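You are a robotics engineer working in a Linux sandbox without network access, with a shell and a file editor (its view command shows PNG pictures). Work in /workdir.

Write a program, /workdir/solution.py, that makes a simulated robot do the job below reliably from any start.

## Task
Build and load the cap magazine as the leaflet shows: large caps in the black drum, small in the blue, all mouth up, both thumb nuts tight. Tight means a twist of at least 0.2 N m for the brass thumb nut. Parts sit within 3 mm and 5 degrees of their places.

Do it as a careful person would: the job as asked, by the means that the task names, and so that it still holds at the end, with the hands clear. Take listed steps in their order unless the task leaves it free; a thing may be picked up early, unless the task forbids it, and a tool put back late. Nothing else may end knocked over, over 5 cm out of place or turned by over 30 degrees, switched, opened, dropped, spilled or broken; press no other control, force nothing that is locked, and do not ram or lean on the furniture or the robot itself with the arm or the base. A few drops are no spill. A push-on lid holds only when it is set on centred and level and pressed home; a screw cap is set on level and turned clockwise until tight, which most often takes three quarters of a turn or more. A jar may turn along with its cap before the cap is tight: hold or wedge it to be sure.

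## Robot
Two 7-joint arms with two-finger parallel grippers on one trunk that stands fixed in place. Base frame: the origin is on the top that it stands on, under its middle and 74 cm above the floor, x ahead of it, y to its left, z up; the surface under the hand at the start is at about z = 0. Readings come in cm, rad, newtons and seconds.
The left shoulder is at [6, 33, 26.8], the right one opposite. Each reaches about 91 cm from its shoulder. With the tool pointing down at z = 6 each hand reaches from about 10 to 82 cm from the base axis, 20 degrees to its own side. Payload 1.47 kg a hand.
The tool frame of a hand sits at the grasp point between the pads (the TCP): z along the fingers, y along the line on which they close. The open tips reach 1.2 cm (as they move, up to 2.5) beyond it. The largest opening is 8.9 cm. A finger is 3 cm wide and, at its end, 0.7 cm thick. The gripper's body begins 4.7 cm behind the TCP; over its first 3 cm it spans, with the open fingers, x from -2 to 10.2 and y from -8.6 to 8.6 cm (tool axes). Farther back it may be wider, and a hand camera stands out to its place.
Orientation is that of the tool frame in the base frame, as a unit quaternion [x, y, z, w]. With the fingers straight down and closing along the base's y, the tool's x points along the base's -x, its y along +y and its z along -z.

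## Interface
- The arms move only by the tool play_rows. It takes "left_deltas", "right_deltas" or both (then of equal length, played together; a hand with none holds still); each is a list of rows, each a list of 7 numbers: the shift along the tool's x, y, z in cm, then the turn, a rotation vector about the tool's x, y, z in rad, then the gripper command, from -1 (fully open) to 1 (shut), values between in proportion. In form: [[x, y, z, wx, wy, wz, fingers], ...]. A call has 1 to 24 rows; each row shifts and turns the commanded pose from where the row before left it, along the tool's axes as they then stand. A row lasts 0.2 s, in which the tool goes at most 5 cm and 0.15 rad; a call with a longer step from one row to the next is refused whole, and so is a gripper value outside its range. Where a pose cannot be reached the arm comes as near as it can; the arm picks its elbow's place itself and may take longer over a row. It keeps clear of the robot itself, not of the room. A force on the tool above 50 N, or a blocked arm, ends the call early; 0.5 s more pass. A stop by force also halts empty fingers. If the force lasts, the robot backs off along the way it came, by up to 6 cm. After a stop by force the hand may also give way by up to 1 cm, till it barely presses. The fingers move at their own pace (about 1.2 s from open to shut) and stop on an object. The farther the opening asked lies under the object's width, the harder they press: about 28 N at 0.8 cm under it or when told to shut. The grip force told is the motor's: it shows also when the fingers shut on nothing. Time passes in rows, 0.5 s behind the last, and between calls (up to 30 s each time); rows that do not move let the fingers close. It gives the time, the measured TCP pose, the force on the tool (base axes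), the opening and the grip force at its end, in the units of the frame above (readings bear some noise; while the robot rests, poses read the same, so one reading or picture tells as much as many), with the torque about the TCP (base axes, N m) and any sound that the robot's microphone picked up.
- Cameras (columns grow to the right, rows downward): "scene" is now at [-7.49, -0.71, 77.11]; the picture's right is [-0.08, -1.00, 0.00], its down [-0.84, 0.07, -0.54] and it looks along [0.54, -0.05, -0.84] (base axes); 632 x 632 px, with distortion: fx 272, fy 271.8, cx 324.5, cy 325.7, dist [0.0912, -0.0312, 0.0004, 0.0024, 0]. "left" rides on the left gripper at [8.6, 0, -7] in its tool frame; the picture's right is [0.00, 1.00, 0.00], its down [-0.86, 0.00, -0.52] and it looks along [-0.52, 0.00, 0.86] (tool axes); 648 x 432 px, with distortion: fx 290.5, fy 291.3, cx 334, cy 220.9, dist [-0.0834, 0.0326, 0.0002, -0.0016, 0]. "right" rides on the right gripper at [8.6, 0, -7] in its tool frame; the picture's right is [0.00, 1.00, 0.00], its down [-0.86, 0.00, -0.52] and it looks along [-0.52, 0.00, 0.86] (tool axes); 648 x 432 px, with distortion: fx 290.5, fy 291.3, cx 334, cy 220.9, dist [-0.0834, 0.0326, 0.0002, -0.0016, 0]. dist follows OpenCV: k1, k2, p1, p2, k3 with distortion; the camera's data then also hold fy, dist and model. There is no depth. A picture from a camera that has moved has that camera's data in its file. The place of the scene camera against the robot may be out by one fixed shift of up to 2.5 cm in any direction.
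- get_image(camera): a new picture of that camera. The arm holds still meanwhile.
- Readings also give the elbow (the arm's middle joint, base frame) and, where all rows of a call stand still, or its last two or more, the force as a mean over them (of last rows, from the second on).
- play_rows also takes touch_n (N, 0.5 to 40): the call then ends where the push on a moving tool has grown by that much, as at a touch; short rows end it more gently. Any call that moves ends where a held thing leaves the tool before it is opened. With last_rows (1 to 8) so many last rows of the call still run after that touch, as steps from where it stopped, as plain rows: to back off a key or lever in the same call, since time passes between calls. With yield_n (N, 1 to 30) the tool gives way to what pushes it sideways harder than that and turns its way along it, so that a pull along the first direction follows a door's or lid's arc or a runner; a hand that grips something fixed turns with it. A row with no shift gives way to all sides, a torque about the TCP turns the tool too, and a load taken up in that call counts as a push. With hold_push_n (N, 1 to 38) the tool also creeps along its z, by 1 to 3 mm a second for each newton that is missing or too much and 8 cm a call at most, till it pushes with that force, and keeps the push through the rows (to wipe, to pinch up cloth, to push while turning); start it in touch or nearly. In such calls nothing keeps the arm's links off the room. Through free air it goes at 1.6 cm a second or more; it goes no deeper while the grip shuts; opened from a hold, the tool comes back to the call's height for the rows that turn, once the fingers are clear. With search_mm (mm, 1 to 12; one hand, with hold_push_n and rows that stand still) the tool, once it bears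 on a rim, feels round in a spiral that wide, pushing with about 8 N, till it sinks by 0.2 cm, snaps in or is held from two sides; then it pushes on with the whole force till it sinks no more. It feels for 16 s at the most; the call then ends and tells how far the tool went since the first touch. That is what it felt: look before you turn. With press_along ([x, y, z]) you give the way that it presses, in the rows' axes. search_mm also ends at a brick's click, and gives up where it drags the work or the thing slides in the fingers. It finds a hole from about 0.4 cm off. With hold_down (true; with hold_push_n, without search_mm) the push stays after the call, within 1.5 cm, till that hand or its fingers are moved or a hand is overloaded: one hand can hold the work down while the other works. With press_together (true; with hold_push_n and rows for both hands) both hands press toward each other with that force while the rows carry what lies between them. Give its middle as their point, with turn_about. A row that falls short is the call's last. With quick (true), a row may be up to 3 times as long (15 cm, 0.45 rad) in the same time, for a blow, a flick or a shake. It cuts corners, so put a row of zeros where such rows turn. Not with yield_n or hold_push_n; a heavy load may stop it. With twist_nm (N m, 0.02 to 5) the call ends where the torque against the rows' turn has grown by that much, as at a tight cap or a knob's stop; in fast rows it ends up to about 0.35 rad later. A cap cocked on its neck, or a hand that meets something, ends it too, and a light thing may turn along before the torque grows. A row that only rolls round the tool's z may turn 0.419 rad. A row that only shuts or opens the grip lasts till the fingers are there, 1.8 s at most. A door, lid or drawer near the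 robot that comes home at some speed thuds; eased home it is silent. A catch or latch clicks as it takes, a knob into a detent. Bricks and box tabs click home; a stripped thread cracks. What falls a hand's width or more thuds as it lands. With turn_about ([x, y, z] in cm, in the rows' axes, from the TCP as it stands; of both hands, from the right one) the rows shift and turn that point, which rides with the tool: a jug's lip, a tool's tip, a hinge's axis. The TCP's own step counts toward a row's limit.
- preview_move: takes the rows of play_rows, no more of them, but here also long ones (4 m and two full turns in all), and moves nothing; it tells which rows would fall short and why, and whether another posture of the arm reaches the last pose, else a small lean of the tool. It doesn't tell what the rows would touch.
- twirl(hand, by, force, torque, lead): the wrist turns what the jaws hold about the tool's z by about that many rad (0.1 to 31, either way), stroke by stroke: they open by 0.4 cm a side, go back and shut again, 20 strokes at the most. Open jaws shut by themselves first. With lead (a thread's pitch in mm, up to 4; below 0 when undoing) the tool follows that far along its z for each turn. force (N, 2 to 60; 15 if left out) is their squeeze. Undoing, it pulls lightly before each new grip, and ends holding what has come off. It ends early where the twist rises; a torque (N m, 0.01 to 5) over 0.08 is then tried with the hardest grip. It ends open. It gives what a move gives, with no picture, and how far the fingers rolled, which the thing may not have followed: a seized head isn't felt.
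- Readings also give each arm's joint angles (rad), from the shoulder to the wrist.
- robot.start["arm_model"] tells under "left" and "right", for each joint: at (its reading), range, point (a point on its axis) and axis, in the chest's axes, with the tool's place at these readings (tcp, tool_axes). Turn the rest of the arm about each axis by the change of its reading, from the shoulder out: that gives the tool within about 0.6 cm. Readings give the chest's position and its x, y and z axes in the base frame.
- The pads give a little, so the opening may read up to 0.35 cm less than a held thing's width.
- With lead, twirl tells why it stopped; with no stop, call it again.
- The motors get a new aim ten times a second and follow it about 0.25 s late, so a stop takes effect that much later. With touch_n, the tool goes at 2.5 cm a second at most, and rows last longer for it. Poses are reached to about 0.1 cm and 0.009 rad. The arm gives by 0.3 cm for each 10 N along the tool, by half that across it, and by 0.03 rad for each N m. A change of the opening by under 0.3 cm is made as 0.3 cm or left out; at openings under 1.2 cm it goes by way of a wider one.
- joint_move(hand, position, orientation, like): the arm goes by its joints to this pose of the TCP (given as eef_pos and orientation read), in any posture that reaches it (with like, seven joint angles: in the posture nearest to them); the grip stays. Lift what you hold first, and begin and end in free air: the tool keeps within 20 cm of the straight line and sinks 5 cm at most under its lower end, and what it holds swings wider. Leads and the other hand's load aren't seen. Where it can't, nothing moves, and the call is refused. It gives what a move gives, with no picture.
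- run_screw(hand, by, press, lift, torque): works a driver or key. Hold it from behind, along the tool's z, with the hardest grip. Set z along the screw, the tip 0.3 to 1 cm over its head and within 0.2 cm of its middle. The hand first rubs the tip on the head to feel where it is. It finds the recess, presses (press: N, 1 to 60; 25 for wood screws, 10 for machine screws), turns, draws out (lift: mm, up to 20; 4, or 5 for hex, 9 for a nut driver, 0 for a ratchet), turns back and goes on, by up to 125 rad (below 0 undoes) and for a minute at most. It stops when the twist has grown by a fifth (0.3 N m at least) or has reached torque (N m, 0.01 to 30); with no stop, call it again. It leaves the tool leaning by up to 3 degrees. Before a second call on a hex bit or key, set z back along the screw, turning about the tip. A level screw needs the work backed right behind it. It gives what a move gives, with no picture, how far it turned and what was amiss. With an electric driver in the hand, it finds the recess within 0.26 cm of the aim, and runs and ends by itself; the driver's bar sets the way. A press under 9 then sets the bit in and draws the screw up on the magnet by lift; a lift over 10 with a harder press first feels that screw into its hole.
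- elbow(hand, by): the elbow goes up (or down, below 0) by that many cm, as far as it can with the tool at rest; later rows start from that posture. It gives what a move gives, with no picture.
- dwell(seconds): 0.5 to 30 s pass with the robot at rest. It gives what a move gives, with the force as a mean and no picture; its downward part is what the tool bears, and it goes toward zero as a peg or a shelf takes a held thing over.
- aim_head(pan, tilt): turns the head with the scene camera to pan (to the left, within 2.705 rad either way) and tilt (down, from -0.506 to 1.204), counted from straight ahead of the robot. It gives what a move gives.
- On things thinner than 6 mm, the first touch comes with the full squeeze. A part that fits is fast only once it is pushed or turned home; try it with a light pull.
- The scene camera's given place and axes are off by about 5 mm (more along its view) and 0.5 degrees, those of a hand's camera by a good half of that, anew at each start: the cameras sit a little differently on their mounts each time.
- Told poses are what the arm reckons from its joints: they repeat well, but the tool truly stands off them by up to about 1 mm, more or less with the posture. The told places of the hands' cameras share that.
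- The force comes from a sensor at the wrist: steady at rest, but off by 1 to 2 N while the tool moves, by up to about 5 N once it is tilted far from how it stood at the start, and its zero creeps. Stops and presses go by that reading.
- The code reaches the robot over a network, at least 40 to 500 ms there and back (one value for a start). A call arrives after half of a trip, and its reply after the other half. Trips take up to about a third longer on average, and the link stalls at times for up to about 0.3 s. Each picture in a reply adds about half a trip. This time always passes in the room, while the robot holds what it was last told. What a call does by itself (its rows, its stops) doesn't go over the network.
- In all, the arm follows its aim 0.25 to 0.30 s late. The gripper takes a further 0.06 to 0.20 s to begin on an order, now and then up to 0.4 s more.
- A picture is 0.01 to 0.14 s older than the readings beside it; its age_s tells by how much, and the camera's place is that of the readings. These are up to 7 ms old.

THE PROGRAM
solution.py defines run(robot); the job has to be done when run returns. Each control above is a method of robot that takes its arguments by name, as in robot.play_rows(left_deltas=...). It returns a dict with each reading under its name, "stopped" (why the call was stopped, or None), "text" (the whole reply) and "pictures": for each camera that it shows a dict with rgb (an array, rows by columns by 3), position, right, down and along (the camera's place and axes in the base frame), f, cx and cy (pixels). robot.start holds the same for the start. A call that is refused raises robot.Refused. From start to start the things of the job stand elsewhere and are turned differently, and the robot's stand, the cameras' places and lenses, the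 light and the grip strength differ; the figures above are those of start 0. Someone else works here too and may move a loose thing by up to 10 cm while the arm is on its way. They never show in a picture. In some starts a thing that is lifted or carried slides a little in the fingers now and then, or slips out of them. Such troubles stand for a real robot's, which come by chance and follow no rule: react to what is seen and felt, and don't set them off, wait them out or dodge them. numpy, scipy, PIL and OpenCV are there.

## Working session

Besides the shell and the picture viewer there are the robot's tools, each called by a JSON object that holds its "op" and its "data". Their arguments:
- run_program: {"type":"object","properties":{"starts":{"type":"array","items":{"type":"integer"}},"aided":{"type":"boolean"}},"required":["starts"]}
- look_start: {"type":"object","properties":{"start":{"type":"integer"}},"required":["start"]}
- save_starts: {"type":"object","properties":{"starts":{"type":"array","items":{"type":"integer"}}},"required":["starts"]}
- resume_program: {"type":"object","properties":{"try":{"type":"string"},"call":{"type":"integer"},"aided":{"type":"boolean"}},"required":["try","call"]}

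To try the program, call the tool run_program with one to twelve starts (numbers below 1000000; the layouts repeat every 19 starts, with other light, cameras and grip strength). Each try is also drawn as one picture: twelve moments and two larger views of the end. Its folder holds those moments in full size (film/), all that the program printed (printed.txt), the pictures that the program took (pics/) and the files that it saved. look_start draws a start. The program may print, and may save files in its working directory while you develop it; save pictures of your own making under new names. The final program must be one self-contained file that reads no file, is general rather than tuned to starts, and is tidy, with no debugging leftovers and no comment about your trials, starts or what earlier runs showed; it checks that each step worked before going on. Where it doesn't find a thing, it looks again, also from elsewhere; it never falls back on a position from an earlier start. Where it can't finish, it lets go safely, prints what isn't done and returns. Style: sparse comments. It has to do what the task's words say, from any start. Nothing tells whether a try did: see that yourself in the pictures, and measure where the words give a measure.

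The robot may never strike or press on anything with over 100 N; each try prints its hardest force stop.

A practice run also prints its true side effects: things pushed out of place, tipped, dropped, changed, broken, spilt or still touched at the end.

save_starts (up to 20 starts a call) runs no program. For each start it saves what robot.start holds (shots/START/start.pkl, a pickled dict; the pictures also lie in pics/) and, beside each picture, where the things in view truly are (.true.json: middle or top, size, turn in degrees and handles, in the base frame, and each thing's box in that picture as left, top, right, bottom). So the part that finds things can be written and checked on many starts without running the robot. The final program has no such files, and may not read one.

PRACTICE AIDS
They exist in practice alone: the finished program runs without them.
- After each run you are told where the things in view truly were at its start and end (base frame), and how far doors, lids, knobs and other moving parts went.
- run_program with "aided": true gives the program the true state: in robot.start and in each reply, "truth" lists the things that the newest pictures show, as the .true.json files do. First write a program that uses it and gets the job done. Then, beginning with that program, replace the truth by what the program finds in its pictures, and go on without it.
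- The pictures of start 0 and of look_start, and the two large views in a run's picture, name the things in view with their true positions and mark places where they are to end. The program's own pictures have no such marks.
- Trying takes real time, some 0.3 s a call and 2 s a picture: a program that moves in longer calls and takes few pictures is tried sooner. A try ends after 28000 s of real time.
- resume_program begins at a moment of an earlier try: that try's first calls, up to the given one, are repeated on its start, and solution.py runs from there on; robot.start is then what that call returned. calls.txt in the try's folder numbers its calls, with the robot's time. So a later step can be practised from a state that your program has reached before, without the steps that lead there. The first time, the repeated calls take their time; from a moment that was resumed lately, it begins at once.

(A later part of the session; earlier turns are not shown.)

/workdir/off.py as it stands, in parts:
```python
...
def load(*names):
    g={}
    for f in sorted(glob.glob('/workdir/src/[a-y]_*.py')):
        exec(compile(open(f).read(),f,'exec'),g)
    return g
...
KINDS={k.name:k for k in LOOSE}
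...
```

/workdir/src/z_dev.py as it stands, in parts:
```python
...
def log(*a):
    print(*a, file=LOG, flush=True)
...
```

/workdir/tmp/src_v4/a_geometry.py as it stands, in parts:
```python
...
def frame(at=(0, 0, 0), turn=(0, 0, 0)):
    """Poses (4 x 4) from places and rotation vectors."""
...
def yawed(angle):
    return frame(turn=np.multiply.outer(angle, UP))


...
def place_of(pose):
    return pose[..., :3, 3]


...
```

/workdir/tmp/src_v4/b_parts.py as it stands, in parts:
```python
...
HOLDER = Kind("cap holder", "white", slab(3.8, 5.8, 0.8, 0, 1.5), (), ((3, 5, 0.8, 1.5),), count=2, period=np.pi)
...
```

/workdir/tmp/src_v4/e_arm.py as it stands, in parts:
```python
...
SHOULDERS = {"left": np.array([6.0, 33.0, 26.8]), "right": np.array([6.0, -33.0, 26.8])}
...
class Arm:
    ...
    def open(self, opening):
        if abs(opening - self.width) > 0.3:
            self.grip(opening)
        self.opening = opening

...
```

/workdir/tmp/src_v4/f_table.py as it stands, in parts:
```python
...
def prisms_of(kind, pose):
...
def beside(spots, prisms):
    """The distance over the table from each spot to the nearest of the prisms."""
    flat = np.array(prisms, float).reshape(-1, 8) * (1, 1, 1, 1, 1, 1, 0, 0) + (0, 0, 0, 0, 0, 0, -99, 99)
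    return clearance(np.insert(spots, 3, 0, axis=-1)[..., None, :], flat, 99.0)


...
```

```bash
cd /workdir && awk '/left the tool/{f=1} f{print}' runs/024_start90/log.txt | grep -v "^\[.*\(picture\|preview\|joint_move\)" | grep "^ \|^=\|STOP" | cut -c1-200 | awk '!(/absorb/ && p==substr($0,1,90)){print} {p=substr($0,1,90)}' | head -50
```

```text
[126] t=226.6 play_rows r n=9  [31.58  1.8   8.4 ] yaw 168.3 tilt 11.5 w=0.61 gf=0.0 F=[-0.1, -0.2, -0.7] q=[1.0, 0.2, -0.1, 2.3, 0.3, 0.8, 0.9] STOP stopped in row 8 (right hand): the held thing left
  TROUBLE in go: stopped in row 8 (right hand): the held thing left the tool; the commanded pose is now the measured one
  absorb: [0, 0, 1, 2, 2, 2, 6] odd [('large cap', [29.8, 6.1, 0.8], 0.0, np.float64(0.58))] unseen 366
  plan large cap [29.79  6.11  0.8 ] ('right', np.float64(11.51), '[29.8   6.91  2.66] yaw 89.5 tilt 0.0', 'RESCUE w 1.60')
  plan large cap [16.26 20.1   1.  ] ('right', np.float64(2.45), '[16.64 20.1   3.72] yaw 180.0 tilt 31.5', '')
  absorb: [0, 0, 1, 2, 2, 2, 6] odd [('large cap', [29.8, 6.1, 0.8], 0.0, np.float64(0.58))] unseen 335
  examine large cap [16.44 20.16  0.  ] yaw -0.0 tilt 0.0 0.8 moved 0.2 TRUE large weld cap d=[-0.04 -0.06  0.  ] dyaw 0.0 tilt 0
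  plan large cap [16.44 20.16  1.  ] ('right', np.float64(2.2), '[16.83 20.16  3.72] yaw 180.0 tilt 31.5', '')
[138] t=248.1 play_rows r n=9  [28.71  3.79  8.44] yaw 145.1 tilt 31.5 w=0.67 gf=0.1 F=[-0.4, -0.3, -0.2] q=[0.9, 0.2, -0.1, 2.3, 0.7, 0.9, 0.9] STOP stopped in row 7 (right hand): the held thing left
  TROUBLE in go: stopped in row 7 (right hand): the held thing left the tool; the commanded pose is now the measured one
  absorb: [0, 0, 1, 2, 2, 2, 6] odd [('large cap', [29.8, 6.1, 0.8], 0.0, np.float64(0.56)), ('large cap', [20.7, 6.6, 1.0], -1.0, np.float64(0.74))] unseen 359
  plan large cap [29.79  6.08  0.8 ] ('right', np.float64(11.27), '[29.78  6.88  2.66] yaw 90.7 tilt 0.0', 'RESCUE w 1.60')
  plan large cap [20.68  6.56  1.  ] ('right', np.float64(10.5), '[21.06  6.56  3.12] yaw 180.0 tilt 31.5', 'RESCUE w 1.60')
  absorb: [0, 0, 1, 2, 2, 2, 6] odd [('large cap', [29.8, 6.1, 0.8], 0.0, np.float64(0.56)), ('large cap', [20.7, 6.6, 1.0], -1.0, 0.8)] unseen 334
  examine large cap [20.77  6.59  2.  ] yaw -0.0 tilt 0.0 0.77 moved 0.09 TRUE large weld cap d=[0.03 0.01 0.  ] dyaw 0.0 tilt 180
  plan large cap [20.77  6.59  1.  ] ('right', np.float64(10.3), '[21.15  6.59  3.12] yaw 180.0 tilt 31.5', 'RESCUE w 1.60')
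  free place -1.0177684335599482 False
  free place 0.5530272759399698 [17.08 -7.27  2.  ] yaw -30.0 tilt 0.0
[152] t=274.3 play_rows r n=8 {'touch_n': 3} [17.34 -7.37  3.12] yaw 149.8 tilt 32.1 w=1.55 gf=22.3 F=[-0.2, 0.0, 0.1] q=[0.9, -0.0, -0.0, 2.8, 0.9, 0.7, 0.6] STOP stopped in row 8 (right hand): the f
  absorb: [0, 0, 1, 2, 2, 2, 6] odd [('large cap', [29.8, 6.1, 0.8], 0.0, np.float64(0.56)), ('large cap', [16.9, -7.1, 1.0], -1.0, 0.83)] unseen 333
  plan large cap [16.93 -7.14  1.  ] ('right', np.float64(10.31), '[17.26 -7.33  3.12] yaw 150.0 tilt 31.5', 'RESCUE w 1.60')
  plan large cap [29.79  6.08  0.8 ] ('right', np.float64(11.32), '[29.78  6.88  2.66] yaw -89.3 tilt 0.0', 'RESCUE w 1.60')
  absorb: [0, 0, 1, 2, 2, 2, 6] odd [('large cap', [29.8, 6.1, 0.8], 0.0, np.float64(0.56)), ('large cap', [16.9, -7.1, 1.0], -1.0, 0.83)] unseen 333
  examine large cap [16.92 -7.13  2.  ] yaw -0.0 tilt 0.0 0.78 moved 0.02 no truth
  plan large cap [16.92 -7.13  1.  ] ('right', np.float64(10.3), '[17.25 -7.32  3.12] yaw 150.0 tilt 31.5', 'RESCUE w 1.60')
  free place -1.0251339789918479 False
  free place 0.54579127121913 [ 20.07 -10.29   2.  ] yaw -15.2 tilt 0.0
[165] t=293.6 play_rows r n=8 {'touch_n': 3} [ 20.36 -10.43   3.09] yaw 135.1 tilt 31.4 w=1.55 gf=24.6 F=[-0.2, -0.3, 0.1] q=[0.8, -0.1, -0.1, 2.9, 1.0, 0.7, 0.6] STOP stopped in row 8 (right hand): t
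  absorb: [0, 0, 1, 2, 2, 2, 6] odd [('large cap', [29.8, 6.1, 0.8], 0.0, np.float64(0.56)), ('large cap', [20.1, -10.2, 1.0], -1.0, 0.82)] unseen 333
  plan large cap [ 20.09 -10.2    1.  ] ('right', np.float64(10.4), '[ 20.36 -10.47   3.12] yaw 135.0 tilt 31.5', 'RESCUE w 1.60')
  plan large cap [29.79  6.08  0.8 ] ('right', np.float64(11.34), '[29.78  6.88  2.66] yaw -89.3 tilt 0.0', 'RESCUE w 1.60')
  absorb: [0, 0, 1, 2, 2, 2, 6] odd [('large cap', [29.8, 6.1, 0.8], 0.0, np.float64(0.56)), ('large cap', [20.1, -10.2, 1.0], -1.0, 0.81)] unseen 333
  examine large cap [ 20.07 -10.19   2.  ] yaw -0.0 tilt 0.0 0.78 moved 0.02 no truth
  plan large cap [ 20.07 -10.19   1.  ] ('right', np.float64(10.4), '[ 20.34 -10.46   3.12] yaw 135.0 tilt 31.5', 'RESCUE w 1.60')
  free place -1.0207864830542972 False
  free place 0.5500096340040115 [23.08 -7.31  2.  ] yaw -14.8 tilt 0.0
[178] t=314.0 play_rows r n=8 {'touch_n': 3} [23.27 -7.48  3.12] yaw 119.7 tilt 31.4 w=1.55 gf=24.4 F=[-0.3, -0.4, -0.3] q=[0.8, -0.1, -0.0, 2.8, 1.2, 0.6, 0.7] STOP stopped in row 8 (right hand): the
  absorb: [0, 0, 1, 2, 2, 2, 6] odd [('large cap', [29.8, 6.1, 0.8], 0.0, np.float64(0.56)), ('large cap', [23.1, -7.3, 1.0], -1.0, 0.84)] unseen 333
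  plan large cap [23.09 -7.26  1.  ] ('right', np.float64(10.33), '[23.28 -7.58  3.12] yaw 120.0 tilt 31.5', 'RESCUE w 1.60')
  plan large cap [29.79  6.08  0.8 ] ('right', np.float64(11.34), '[29.78  6.88  2.66] yaw -89.3 tilt 0.0', 'RESCUE w 1.60')
  absorb: [0, 0, 1, 2, 2, 2, 6] odd [('large cap', [29.8, 6.1, 0.8], 0.0, np.float64(0.56)), ('large cap', [23.1, -7.3, 1.0], -1.0, 0.85)] unseen 333
  examine large cap [23.07 -7.26  2.  ] yaw -0.0 tilt 0.0 0.78 moved 0.01 TRUE large weld cap d=[ 0.13 -0.04  0.  ] dyaw 0.0 tilt 180
  plan large cap [23.07 -7.26  1.  ] ('right', np.float64(10.33), '[23.26 -7.58  3.12] yaw 120.0 tilt 31.5', 'RESCUE w 1.60')
  free place -1.0188313511888367 False
  free place 0.5498223604987643 [14.08 -7.26  2.  ] yaw 44.8 tilt 0.1
[191] t=334.9 play_rows r n=8 {'touch_n': 3} [14.5  -7.26  3.18] yaw 165.1 tilt 31.1 w=1.55 gf=24.2 F=[-0.3, -0.1, -0.5] q=[0.8, -0.0, 0.1, 2.8, 0.8, 0.8, 0.6] STOP stopped in row 8 (right hand): the 
  absorb: [0, 0, 1, 2, 2, 2, 6] odd [('large cap', [29.8, 6.1, 0.8], 0.0, np.float64(0.56)), ('large cap', [14.1, -7.2, 1.0], -1.0, 0.82)] unseen 333
  plan large cap [14.07 -7.18  1.  ] ('right', np.float64(10.31), '[14.43 -7.28  3.12] yaw 165.0 tilt 31.5', 'RESCUE w 1.60')
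  plan large cap [29.79  6.08  0.8 ] ('right', np.float64(11.33), '[29.78  6.88  2.66] yaw -89.3 tilt 0.0', 'RESCUE w 1.60')
  absorb: [0, 0, 1, 2, 2, 2, 6] odd [('large cap', [29.8, 6.1, 0.8], 0.0, np.float64(0.56)), ('large cap', [14.1, -7.2, 1.0], -1.0, 0.82)] unseen 333
```

```bash
cd /workdir && cat > tmp/mk_layouts2.py <<'E'
# replaces guessed layouts by surveyed ones
import sys,re; sys.path.insert(0,'/workdir')
from off import *
L=pickle.load(open('tmp/layouts.pkl','rb'))
for d in sorted(glob.glob('runs/*/log.txt')):
    n=int(d.split('start')[1].split('/')[0])%19; t=open(d).read()
    if '\n  leaflet' not in t or 'calibrate' not in t: continue
    rows=re.findall(r'^    ([a-z ]+) \[([^\]]*)\] yaw ([-0-9.]+)',t.split('\n  leaflet')[1].split('===')[0],re.M)
    th=[(k,frame((*[float(x) for x in p.split()][:2],0))@yawed(np.radians(float(y)))) for k,p,y in rows]
    if len(th)==18 and n==7: th.append(('cover',frame((49.2,7.5,0))))
    if len(th)==19: L[n]['things']=th; L[n]['surveyed']=d
print([n for n in range(19) if 'surveyed' not in L[n]])
pickle.dump(L,open('tmp/layouts.pkl','wb'))
for n in range(19):
    out=[]
    for k,p in L[n]['things']:
        if k in('cap holder',): continue
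        x=place_of(p); r={s:np.linalg.norm((x-SHOULDERS[s])[:2]) for s in SHOULDERS}
        hold=min(beside(x,prisms_of(HOLDER,q))-KINDS[k].radius for kk,q in L[n]['things'] if kk=='cap holder')
        if min(r.values())<20.5 or np.linalg.norm(x)<13.5 or (hold<.8 and not KINDS[k].period): out.append(f"{k.split()[0] if 'cap' in k else k.split()[-1]}({x[0]:.1f},{x[1]:.1f}) r={min(r.values()):.1f}"+(f" h={hold:.1f}" if hold<.8 else ''))
    print(n,'; '.join(out))
E
python tmp/mk_layouts2.py; grep -h calibrate runs/02[34]*/log.txt | sed 's/array//g; s/ yaw.*tilt 0.0//; s/  */ /g' | cut -c1-220
```

```text
[2, 11, 17]
0 
1 small(21.8,-32.8) r=15.8; small(18.2,-28.4) r=13.0; large(11.3,-13.5) r=20.2; large(7.6,8.4) r=24.6; nut(5.7,-41.5) r=8.5; small(17.6,-49.0) r=19.8 h=0.3
2 large(14.2,15.5) r=19.3; nut(22.0,-26.1) r=17.4; nut(19.4,-33.3) r=13.4
3 nut(13.4,0.0) r=33.8; large(19.3,29.6) r=13.8; small(11.2,-23.8) r=10.5
4 small(7.4,-17.6) r=15.4; small(13.3,-16.1) r=18.4
5 small(19.1,-26.2) r=14.8; small(21.6,-22.2) r=18.9; small(14.8,-16.4) r=18.8
6 small(20.8,-27.7) r=15.8; small(16.7,-16.4) r=19.7; large(8.4,1.3) r=31.8
7 small(9.5,-6.5) r=26.7; large(19.9,32.6) r=13.9; small(24.8,-25.8) r=20.1; small(15.9,-22.2) r=14.6
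8 
9 nut(20.9,21.8) r=18.7
10 small(12.8,-24.9) r=10.6; small(13.1,-15.6) r=18.8; large(21.1,23.7) r=17.7
11 large(13.0,-2.8) r=31.0; large(20.0,19.8) r=19.2; nut(14.4,-19.9) r=15.6
12 large(6.8,10.7) r=22.3; large(0.6,12.3) r=21.4; large(24.2,30.1) r=18.4; small(2.6,-24.4) r=9.2
13 
14 small(11.7,-15.4) r=18.5; small(21.6,-23.7) r=18.2; large(16.4,20.2) r=16.5
15 small(11.4,-15.5) r=18.3; small(10.2,-24.7) r=9.3; small(15.6,-16.8) r=18.8; small(16.5,-25.8) r=12.8; large(10.5,-3.5) r=29.8; large(15.6,28.5) r=10.6
16 nut(11.6,5.3) r=28.3; small(20.9,-25.0) r=16.9; small(9.8,-17.7) r=15.7; large(10.7,22.3) r=11.6; large(17.9,36.1) r=12.3
17 small(16.7,-31.4) r=10.8
18 small(22.4,-26.4) r=17.7; small(15.6,-38.3) r=11.0; nut(18.5,-45.1) r=17.4; large(18.8,-24.3) r=15.5
 calibrate 24 [34.96 7.07 0. ] {'left': (([-0.01, 0.07, 0. ]), ([ 0.18, -0.21, 0.26]), ([-0.03, -0.12, 0.08])), 'right': (([ 0.01, -0.07, 0. ]), ([ 0.01, -0.2 , -0.04]), ([ 0.14, -0.17, -0.28]))} rms 0.1
 calibrate 21 [48.01 0.02 0. ] {'left': (([0.04, 0.05, 0. ]), ([ 0.03, -0.15, 0.28]), ([-0.24, 0.1 , 0.06])), 'right': (([-0.04, -0.05, 0. ]), ([-0.01, 0.06, 0.08]), ([ 0.04, -0.07, -0.07]))} rms 0.1
 calibrate 25 [ 30.02 -17.97 0. ] {'left': (([ 0.02, -0.05, 0. ]), ([-0.07, -0.02, -0.4 ]), ([-0.03, -0.02, -0.14])), 'right': (([-0.02, 0.05, 0. ]), ([0.04, 0.11, 0.04]), ([-0.24, 0.07, -0.07]))} rms 0.08
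 calibrate 25 [58.04 0.02 0. ] {'left': (([ 0.05, -0.02, 0. ]), ([-0.32, -0.41, 0.49]), ([ 0.21, -0.01, 0.19])), 'right': (([-0.05, 0.02, 0. ]), ([0.03, 0.15, 0.08]), ([-0.08, -0. , -0.27]))} rms 0.09
 calibrate 25 [ 35.02 -12.94 0. ] {'left': (([ 0.07, -0.07, 0. ]), ([-0.14, 0.08, -0.15]), ([ 0.14, 0.51, -0.2 ])), 'right': (([-0.07, 0.07, 0. ]), ([ 0.28, 0.28, -0.25]), ([-0.07, -0.03, 0.09]))} rms 0.11
 calibrate 22 [35.01 1.99 0. ] {'left': (([0.02, 0.07, 0. ]), ([ 0.02, -0. , -0.31]), ([-0.06, -0.14, 0.38])), 'right': (([-0.02, -0.07, 0. ]), ([ 0.14, -0.1 , 0.13]), ([ 0.26, 0.05, -0.34]))} rms 0.08
 calibrate 21 [34.97 -3.12 0. ] {'left': (([-0.04, 0.04, 0. ]), ([-0.1 , -0.07, -0.37]), ([-0.02, 0.11, -0.32])), 'right': (([ 0.04, -0.04, 0. ]), ([-0.16, 0.08, 0.02]), ([-0.11, -0.1 , -0.07]))} rms 0.11
 calibrate 25 [35.06 -8. 0. ] {'left': (([ 0.05, -0.01, 0. ]), ([-0.24, 0.13, -0.43]), ([ 0.1 , 0.19, -0.08])), 'right': (([-0.05, 0.01, 0. ]), ([ 0.15, -0.13, -0.51]), ([0.04, 0.02, 0.07]))} rms 0.12
 calibrate 25 [52.01 -0.05 0. ] {'left': (([-0.05, 0.04, 0. ]), ([-0.24, 0.19, -0.16]), ([ 0.12, 0.08, -0.1 ])), 'right': (([ 0.05, -0.04, 0. ]), ([ 0.16, -0.15, -0. ]), ([-0.05, -0.29, 0.09]))} rms 0.13
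 calibrate 24 [35.09 -7.97 0. ] {'left': (([0.07, 0.03, 0. ]), ([ 0.02, 0.12, -0.07]), ([ 0.02, -0.22, -0.1 ])), 'right': (([-0.07, -0.03, 0. ]), ([0.1 , 0.29, 0.22]), ([ 0.17, -0.05, 0.1 ]))} rms 0.12
 calibrate 21 [35. -3.04 0. ] {'left': (([-0.01, 0.01, 0. ]), ([0.13, 0.1 , 0.32]), ([-0.04, -0.2 , 0.14])), 'right': (([ 0.01, -0.01, 0. ]), ([ 0. , 0.05, -0.21]), ([ 0.11, -0.01, -0.29]))} rms 0.07
 calibrate 24 [34.97 -7.97 0. ] {'left': (([0.05, 0.06, 0. ]), ([ 0.1 , -0.29, -0.08]), ([ 0.2 , 0.2 , -0.13])), 'right': (([-0.05, -0.06, 0. ]), ([ 0.01, -0.24, -0.14]), ([ 0.03, 0.09, -0. ]))} rms 0.11
 calibrate 23 [ 35. -13. 0.] {'left': (([-0.03, 0.02, 0. ]), ([ 0.07, -0.08, 0.35]), ([-0.02, -0.35, -0.18])), 'right': (([ 0.03, -0.02, 0. ]), ([ 0.24, 0.12, -0.05]), ([ 0.26, 0.35, -0.08]))} rms 0.1
 calibrate 25 [ 35. -23.05 0. ] {'left': (([-0.01, 0. , 0. ]), ([0.17, 0.08, 0.25]), ([ 0.14, 0.01, -0.07])), 'right': (([ 0.01, -0. , 0. ]), ([0.01, 0.19, 0.2 ]), ([0.11, 0.04, 0.08]))} rms 0.09
```

```bash
cd /workdir && python - <<'E'
import pickle,numpy as np
np.set_printoptions(precision=2,suppress=True,linewidth=170)
m=pickle.load(open('shots/0/start.pkl','rb'))['arm_model']
for s in m:
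    print(s); print(np.c_[m[s]['at'],m[s]['range'],m[s]['point'],m[s]['axis']])
E
for r in 78 87 93; do echo $r; grep -A22 "^  leaflet" runs/024_start$r/log.txt | grep "^    " | awk '{print $1,$2}' | sort | uniq -c | tr '\n' ';'; echo; done; cat tmp/e_probe.py | head -40
```

```text
left
[[ 0.79 -3.05  3.05  6.   33.    0.    0.    0.   -1.  ]
 [-0.35 -2.02  2.06  6.   33.    0.    0.71  0.71  0.  ]
 [-0.16 -3.05  3.05 -1.09 40.13 27.52  0.24 -0.24 -0.94]
 [ 2.07 -0.05  3.16  2.94 37.27 29.3   0.59  0.8  -0.06]
 [-0.06 -3.05  3.05 31.2  16.57 31.66 -0.79  0.59  0.15]
 [ 1.42 -1.66  3.11 31.2  16.57 31.66  0.6   0.8   0.  ]
 [-2.5  -3.05  3.05 37.28 12.   21.96  0.   -0.    1.  ]]
right
[[  1.07  -3.05   3.05   6.   -33.     0.     0.     0.     1.  ]
 [ -0.69  -2.02   2.06   6.   -33.     0.    -0.88   0.48   0.  ]
 [ -0.43  -3.05   3.05  -2.9  -49.41  22.58  -0.3   -0.56   0.77]
 [  2.22  -0.05   3.16   0.78 -47.23  25.62  -0.64   0.72   0.27]
 [ -0.27  -3.05   3.05  27.61 -25.81  32.99   0.74   0.67  -0.  ]
 [  1.57  -1.66   3.11  27.61 -25.81  32.99  -0.67   0.74   0.  ]
 [ -2.41  -3.05   3.05  33.25 -20.73  23.28  -0.    -0.    -1.  ]]
78
      1 black drum;      1 blue drum;      2 cap holder;      1 cover [;      6 large cap;      7 small cap;      2 thumb nut;
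87
      1 black drum;      1 blue drum;      2 cap holder;      1 cover [49.53;      6 large cap;      5 small cap;      2 thumb nut;
93
      1 black drum;      1 blue drum;      2 cap holder;      1 cover [;      1 cover [36.88;      6 large cap;      6 small cap;      2 thumb nut;
def body(job):
    R = job.robot; L, Rt = job.arms
    job.fold_arms(); job.table = job.find_bench()
    probes = []
    def hold(tilt, spin):
        offset = np.sign(tilt) * (PAD - 0.75 / np.sin(abs(tilt)))
        return frame(0.85 * UP) @ hand_down(spin, tilt) @ frame((-offset, 0, -2.51))
    for arm, other in ((Rt, L), (L, Rt)):
        other.swing(job.parking(other)[0])
        arm.swing(frame((30, -12, 16)) @ hand_down(-2.2 if arm is Rt else 2.2)); arm.grip(2.2)
        for at in ((2.6, -24.5, 0), (10.1, -25, 0)):
            straight = np.arctan2(-33 - at[1], 6 - at[0])
            for tilt in (0.4, 0.55, 0.7, -0.7, -0.85, -1.0):
                for off in np.arange(-75, 76, 15):
                    P = frame(at) @ hold(tilt, straight + np.radians(off) + np.pi * (tilt < 0))
                    if posture(arm.side, P)[1] < -1.2 and arm is L: continue
                    try: r = R.r.preview_move(**{arm.side + '_deltas': arm.rows(P[None])})
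                    except R.Refused as e: log('refused', e); continue
                    probes.append((arm.side, at, tilt, off, P, r['text']))
        arm.swing(job.folded(arm, 0.0)); other.swing(job.folded(other, 0.0))
    pickle.dump(probes, open('probes.pkl', 'wb'))
    job.active = None
def run(robot):
    harness(robot, body)
```

```bash
cd /workdir && wc -l src/*.py && cat build.sh && cat src/a_geometry.py src/b_parts.py
```

```text
   91 src/a_geometry.py
  112 src/b_parts.py
  163 src/c_vision.py
  247 src/d_finding.py
  278 src/e_arm.py
  182 src/f_table.py
  148 src/g_moves.py
  140 src/h_survey.py
  259 src/i_handle.py
  178 src/j_job.py
  113 src/z_dev.py
 1911 total
#!/bin/bash
# build.sh [final | exp file]
cd /workdir
cat src/[a-y]_*.py > solution.py
if [ "$1" != final ]; then cat src/z_dev.py >> solution.py; [ -n "$1" ] && cat "$1" >> solution.py; fi
python -m py_compile solution.py && wc -l solution.py
"""Builds and loads the cap magazine: drums, caps, cover, thumb nuts. Lengths in cm, angles in rad."""
import itertools
from dataclasses import dataclass
from functools import cached_property

import cv2
import numpy as np
from scipy.optimize import least_squares
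from scipy.spatial.transform import Rotation

UP = np.array([0.0, 0.0, 1.0])


def unit(v):
    return v / (np.linalg.norm(v, axis=-1, keepdims=True) + 1e-12)


def dot(a, b):
    return (a * b).sum(-1)


def cross(a, b):
    return a[..., [1, 2, 0]] * b[..., [2, 0, 1]] - a[..., [2, 0, 1]] * b[..., [1, 2, 0]]


def wrap(angle, period=2 * np.pi):
    return (angle + period / 2) % period - period / 2


def ramp(value, low, high):
    return np.clip((value - low) / (high - low), 0, 1)


def frame(at=(0, 0, 0), turn=(0, 0, 0)):
    """Poses (4 x 4) from places and rotation vectors."""
    at, turn = np.broadcast_arrays(np.asarray(at, float), np.asarray(turn, float))
    pose = np.zeros(at.shape[:-1] + (4, 4))
    pose[..., :3, :3] = Rotation.from_rotvec(turn.reshape(-1, 3).copy()).as_matrix().reshape(at.shape + (3,))
    pose[..., :3, 3] = at
    pose[..., 3, 3] = 1
    return pose


def yawed(angle):
    return frame(turn=np.multiply.outer(angle, UP))


def pitched(angle):
    return frame(turn=np.multiply.outer(angle, (0, 1, 0)))


def raised(pose, height):
    return frame(np.multiply.outer(height, UP)) @ pose


def place_of(pose):
    return pose[..., :3, 3]


def turn_of(pose):
    return Rotation.from_matrix(pose[..., :3, :3]).as_rotvec()


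def yaw_of(pose):
    return np.arctan2(-pose[..., 0, 1], pose[..., 1, 1])


def apart(a, b):
    """Distance over the table between two poses."""
    return np.linalg.norm((place_of(a) - place_of(b))[..., :2], axis=-1)


def carried(pose, points):
    return np.asarray(points, float) @ np.swapaxes(pose[..., :3, :3], -1, -2) + pose[..., None, :3, 3]


def box(xs, ys, zs):
    return np.array(list(itertools.product(xs, ys, zs)), float)


def lathe(*profile, at=(0, 0), sides=36):
    """Points of a round body from its (radius, height) pairs."""
    a = np.arange(sides) * 2 * np.pi / sides
    return np.vstack([np.c_[at[0] + r * np.cos(a), at[1] + r * np.sin(a), np.full(sides, z)] for r, z in profile])


def slab(half_x, half_y, corner, *heights):
    """Points of a plate with round corners."""
    centres = itertools.product((corner - half_x, half_x - corner), (corner - half_y, half_y - corner))
    return np.vstack([lathe(*[(corner, z) for z in heights], at=at) for at in centres])


# The things of the job. Each has its origin in the middle of its foot.

@dataclass(frozen=True, eq=False)
class Kind:
    name: str
    tint: str
    body: np.ndarray        # the convex piece that shows in that tint
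    edges: tuple            # convex outlines for a fine fit
    solids: tuple           # prisms to keep clear of: half x, half y, corner radius, top
    count: int = 1
    period: float = 0.0     # turn after which it looks the same, 0 if round
    width: float = 0.0      # where it is gripped
    floor: float = 0.0      # height of the finger tips over its foot
    clear: float = 0.55     # least score of a fine fit
    under: tuple = ()       # inner outlines that show from below

    @property
    def height(self):
        return max(solid[3] for solid in self.solids)

    @cached_property
    def radius(self):
        return np.linalg.norm(self.body[:, :2], axis=1).max()

    @cached_property
    def shell(self):
        """Points over its foot and around its rim."""
        if not self.period:
            return self.body[::3]
        half_x, half_y, corner, top = self.solids[0]
        grid = box(np.arange(-12, 12.1, 1.5), np.arange(-12, 12.1, 1.5), (0,))
        inside = np.linalg.norm(np.maximum(abs(grid[:, :2]) - (half_x, half_y), 0), axis=1) < corner
        rim = np.unique(slab(half_x + corner, half_y + corner, corner, 0, top).round(3), axis=0)
        return np.vstack([grid[inside], rim[::3]])


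BASE_TOP, DISC_TOP, POST_TOP, STUD_TOP = 1.4, 1.4, 4.1, 5.6
POST_OFFSET, POCKET_RING, NUT_FOOT, NUT_RUN = 5.6, 3.6, 4.6, 0.85
POCKETS = yawed(np.radians([90, 30, 150, -30, -150, -90])) @ frame((POCKET_RING, 0, 0))
SCREWS = box((-5.2, 5.2), (-11.6, 11.6), (BASE_TOP,))
LABELS = box((-5.6, 5.6), (-POST_OFFSET, POST_OFFSET), (BASE_TOP,))


def cap(name, radius, height, floor):
    dome = [(radius * np.sin(a), radius * (1 - np.cos(a))) for a in (0.4, 0.8, 1.2, np.pi / 2)]
    body = lathe(*dome, (radius, height))
    return Kind(name, "copper", body, (body, lathe((0.78 * radius, height))), ((0, 0, radius, height),),
                count=6, width=2 * radius, floor=floor)


def drum(name, tint, pocket):
    body = lathe((4.9, 0), (4.9, DISC_TOP), sides=60)
    pockets = [lathe((pocket, DISC_TOP), at=at[:2]) for at in place_of(POCKETS)]
    return Kind(name, tint, body, (body, *pockets), ((0, 0, 4.9, DISC_TOP), (0, 0, 1.3, 2.6)),
                period=np.pi / 3, width=2.6, floor=1.5)


LARGE_CAP = cap("large cap", 0.8, 2.0, 0.8)
SMALL_CAP = cap("small cap", 0.65, 1.6, 0.65)
BLACK_DRUM = drum("black drum", "dark", 0.9)
BLUE_DRUM = drum("blue drum", "blue", 0.75)
KNOB = lathe((0.7, 0.5), (1.16, 1.5), (1.16, 2.95))
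PANE = (slab(5.2, 11, 4, 0.4), *[lathe((1.05, 0.4), at=(0, y)) for y in (-9.15, 9.15)])
COVER = Kind("cover", "dark", KNOB, (*PANE, KNOB), ((1.2, 7, 4, 0.45), (0, 0, 1.2, 3.1)),
             period=np.pi, width=2.4, floor=1.2, clear=0.38)
NUT_BODY = lathe((0.9, 0), (1.35, 0.7), (1.35, 1.8))
NUT = Kind("thumb nut", "brass", NUT_BODY, (NUT_BODY, lathe((0.43, 1.8))), ((0, 0, 1.35, 1.8),),
           count=2, width=2.7, floor=0.6, under=(lathe((0.43, 0)),))
HOLDER = Kind("cap holder", "white", slab(3.8, 5.8, 0.8, 0, 1.5), (), ((3, 5, 0.8, 1.5),), count=2, period=np.pi)
BASE = Kind("base", "copper", slab(6.4, 12.8, 1.2, 0, BASE_TOP), (), ((5.2, 11.6, 1.2, BASE_TOP),), period=np.pi)
POST = lathe((0.85, BASE_TOP), (0.85, POST_TOP), (0.45, STUD_TOP))
SCREW = lathe((0.47, 0.03))
LEAFLET_LEAN, LEAFLET_DEPTH, LEAFLET_TOP = 13.4, 19.3, 26.5
LEAFLET = np.vstack([box((x,), np.linspace(-21, 21, 8), (z,)) for x, z in (
    *np.outer(np.linspace(0, 1, 7), (LEAFLET_LEAN, LEAFLET_TOP)), (LEAFLET_DEPTH, 0))])
METALS = ("copper", "brass")
DRUMS = (BLACK_DRUM, BLUE_DRUM)
CAPS = (LARGE_CAP, SMALL_CAP)
POCKET_FLOORS = (1.7, 1.9)
LOOSE = (*DRUMS, COVER, HOLDER, NUT, *CAPS)


@dataclass(eq=False)
class Thing:
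    kind: Kind
    pose: np.ndarray
    quality: float = 1.0
    disturbed: bool = True      # it may have been dropped or set down, and so may lean

    @property
    def middle(self):
        return carried(self.pose, [(0, 0, self.kind.height / 2)])[0]

    @property
    def bottom(self):
        return carried(self.pose, self.kind.shell)[:, 2].min()

    @property
    def upright(self):
        return self.pose[2, 2] > 0.999

    @property
    def on_table(self):
        return self.bottom < 0.2 and (self.upright or not self.kind.period)


@dataclass(eq=False)
class Seat(Thing):
    """A part's place in the magazine."""
    mouth: float = STUD_TOP     # height at which the part's foot meets its guide
    filled: bool = False
```

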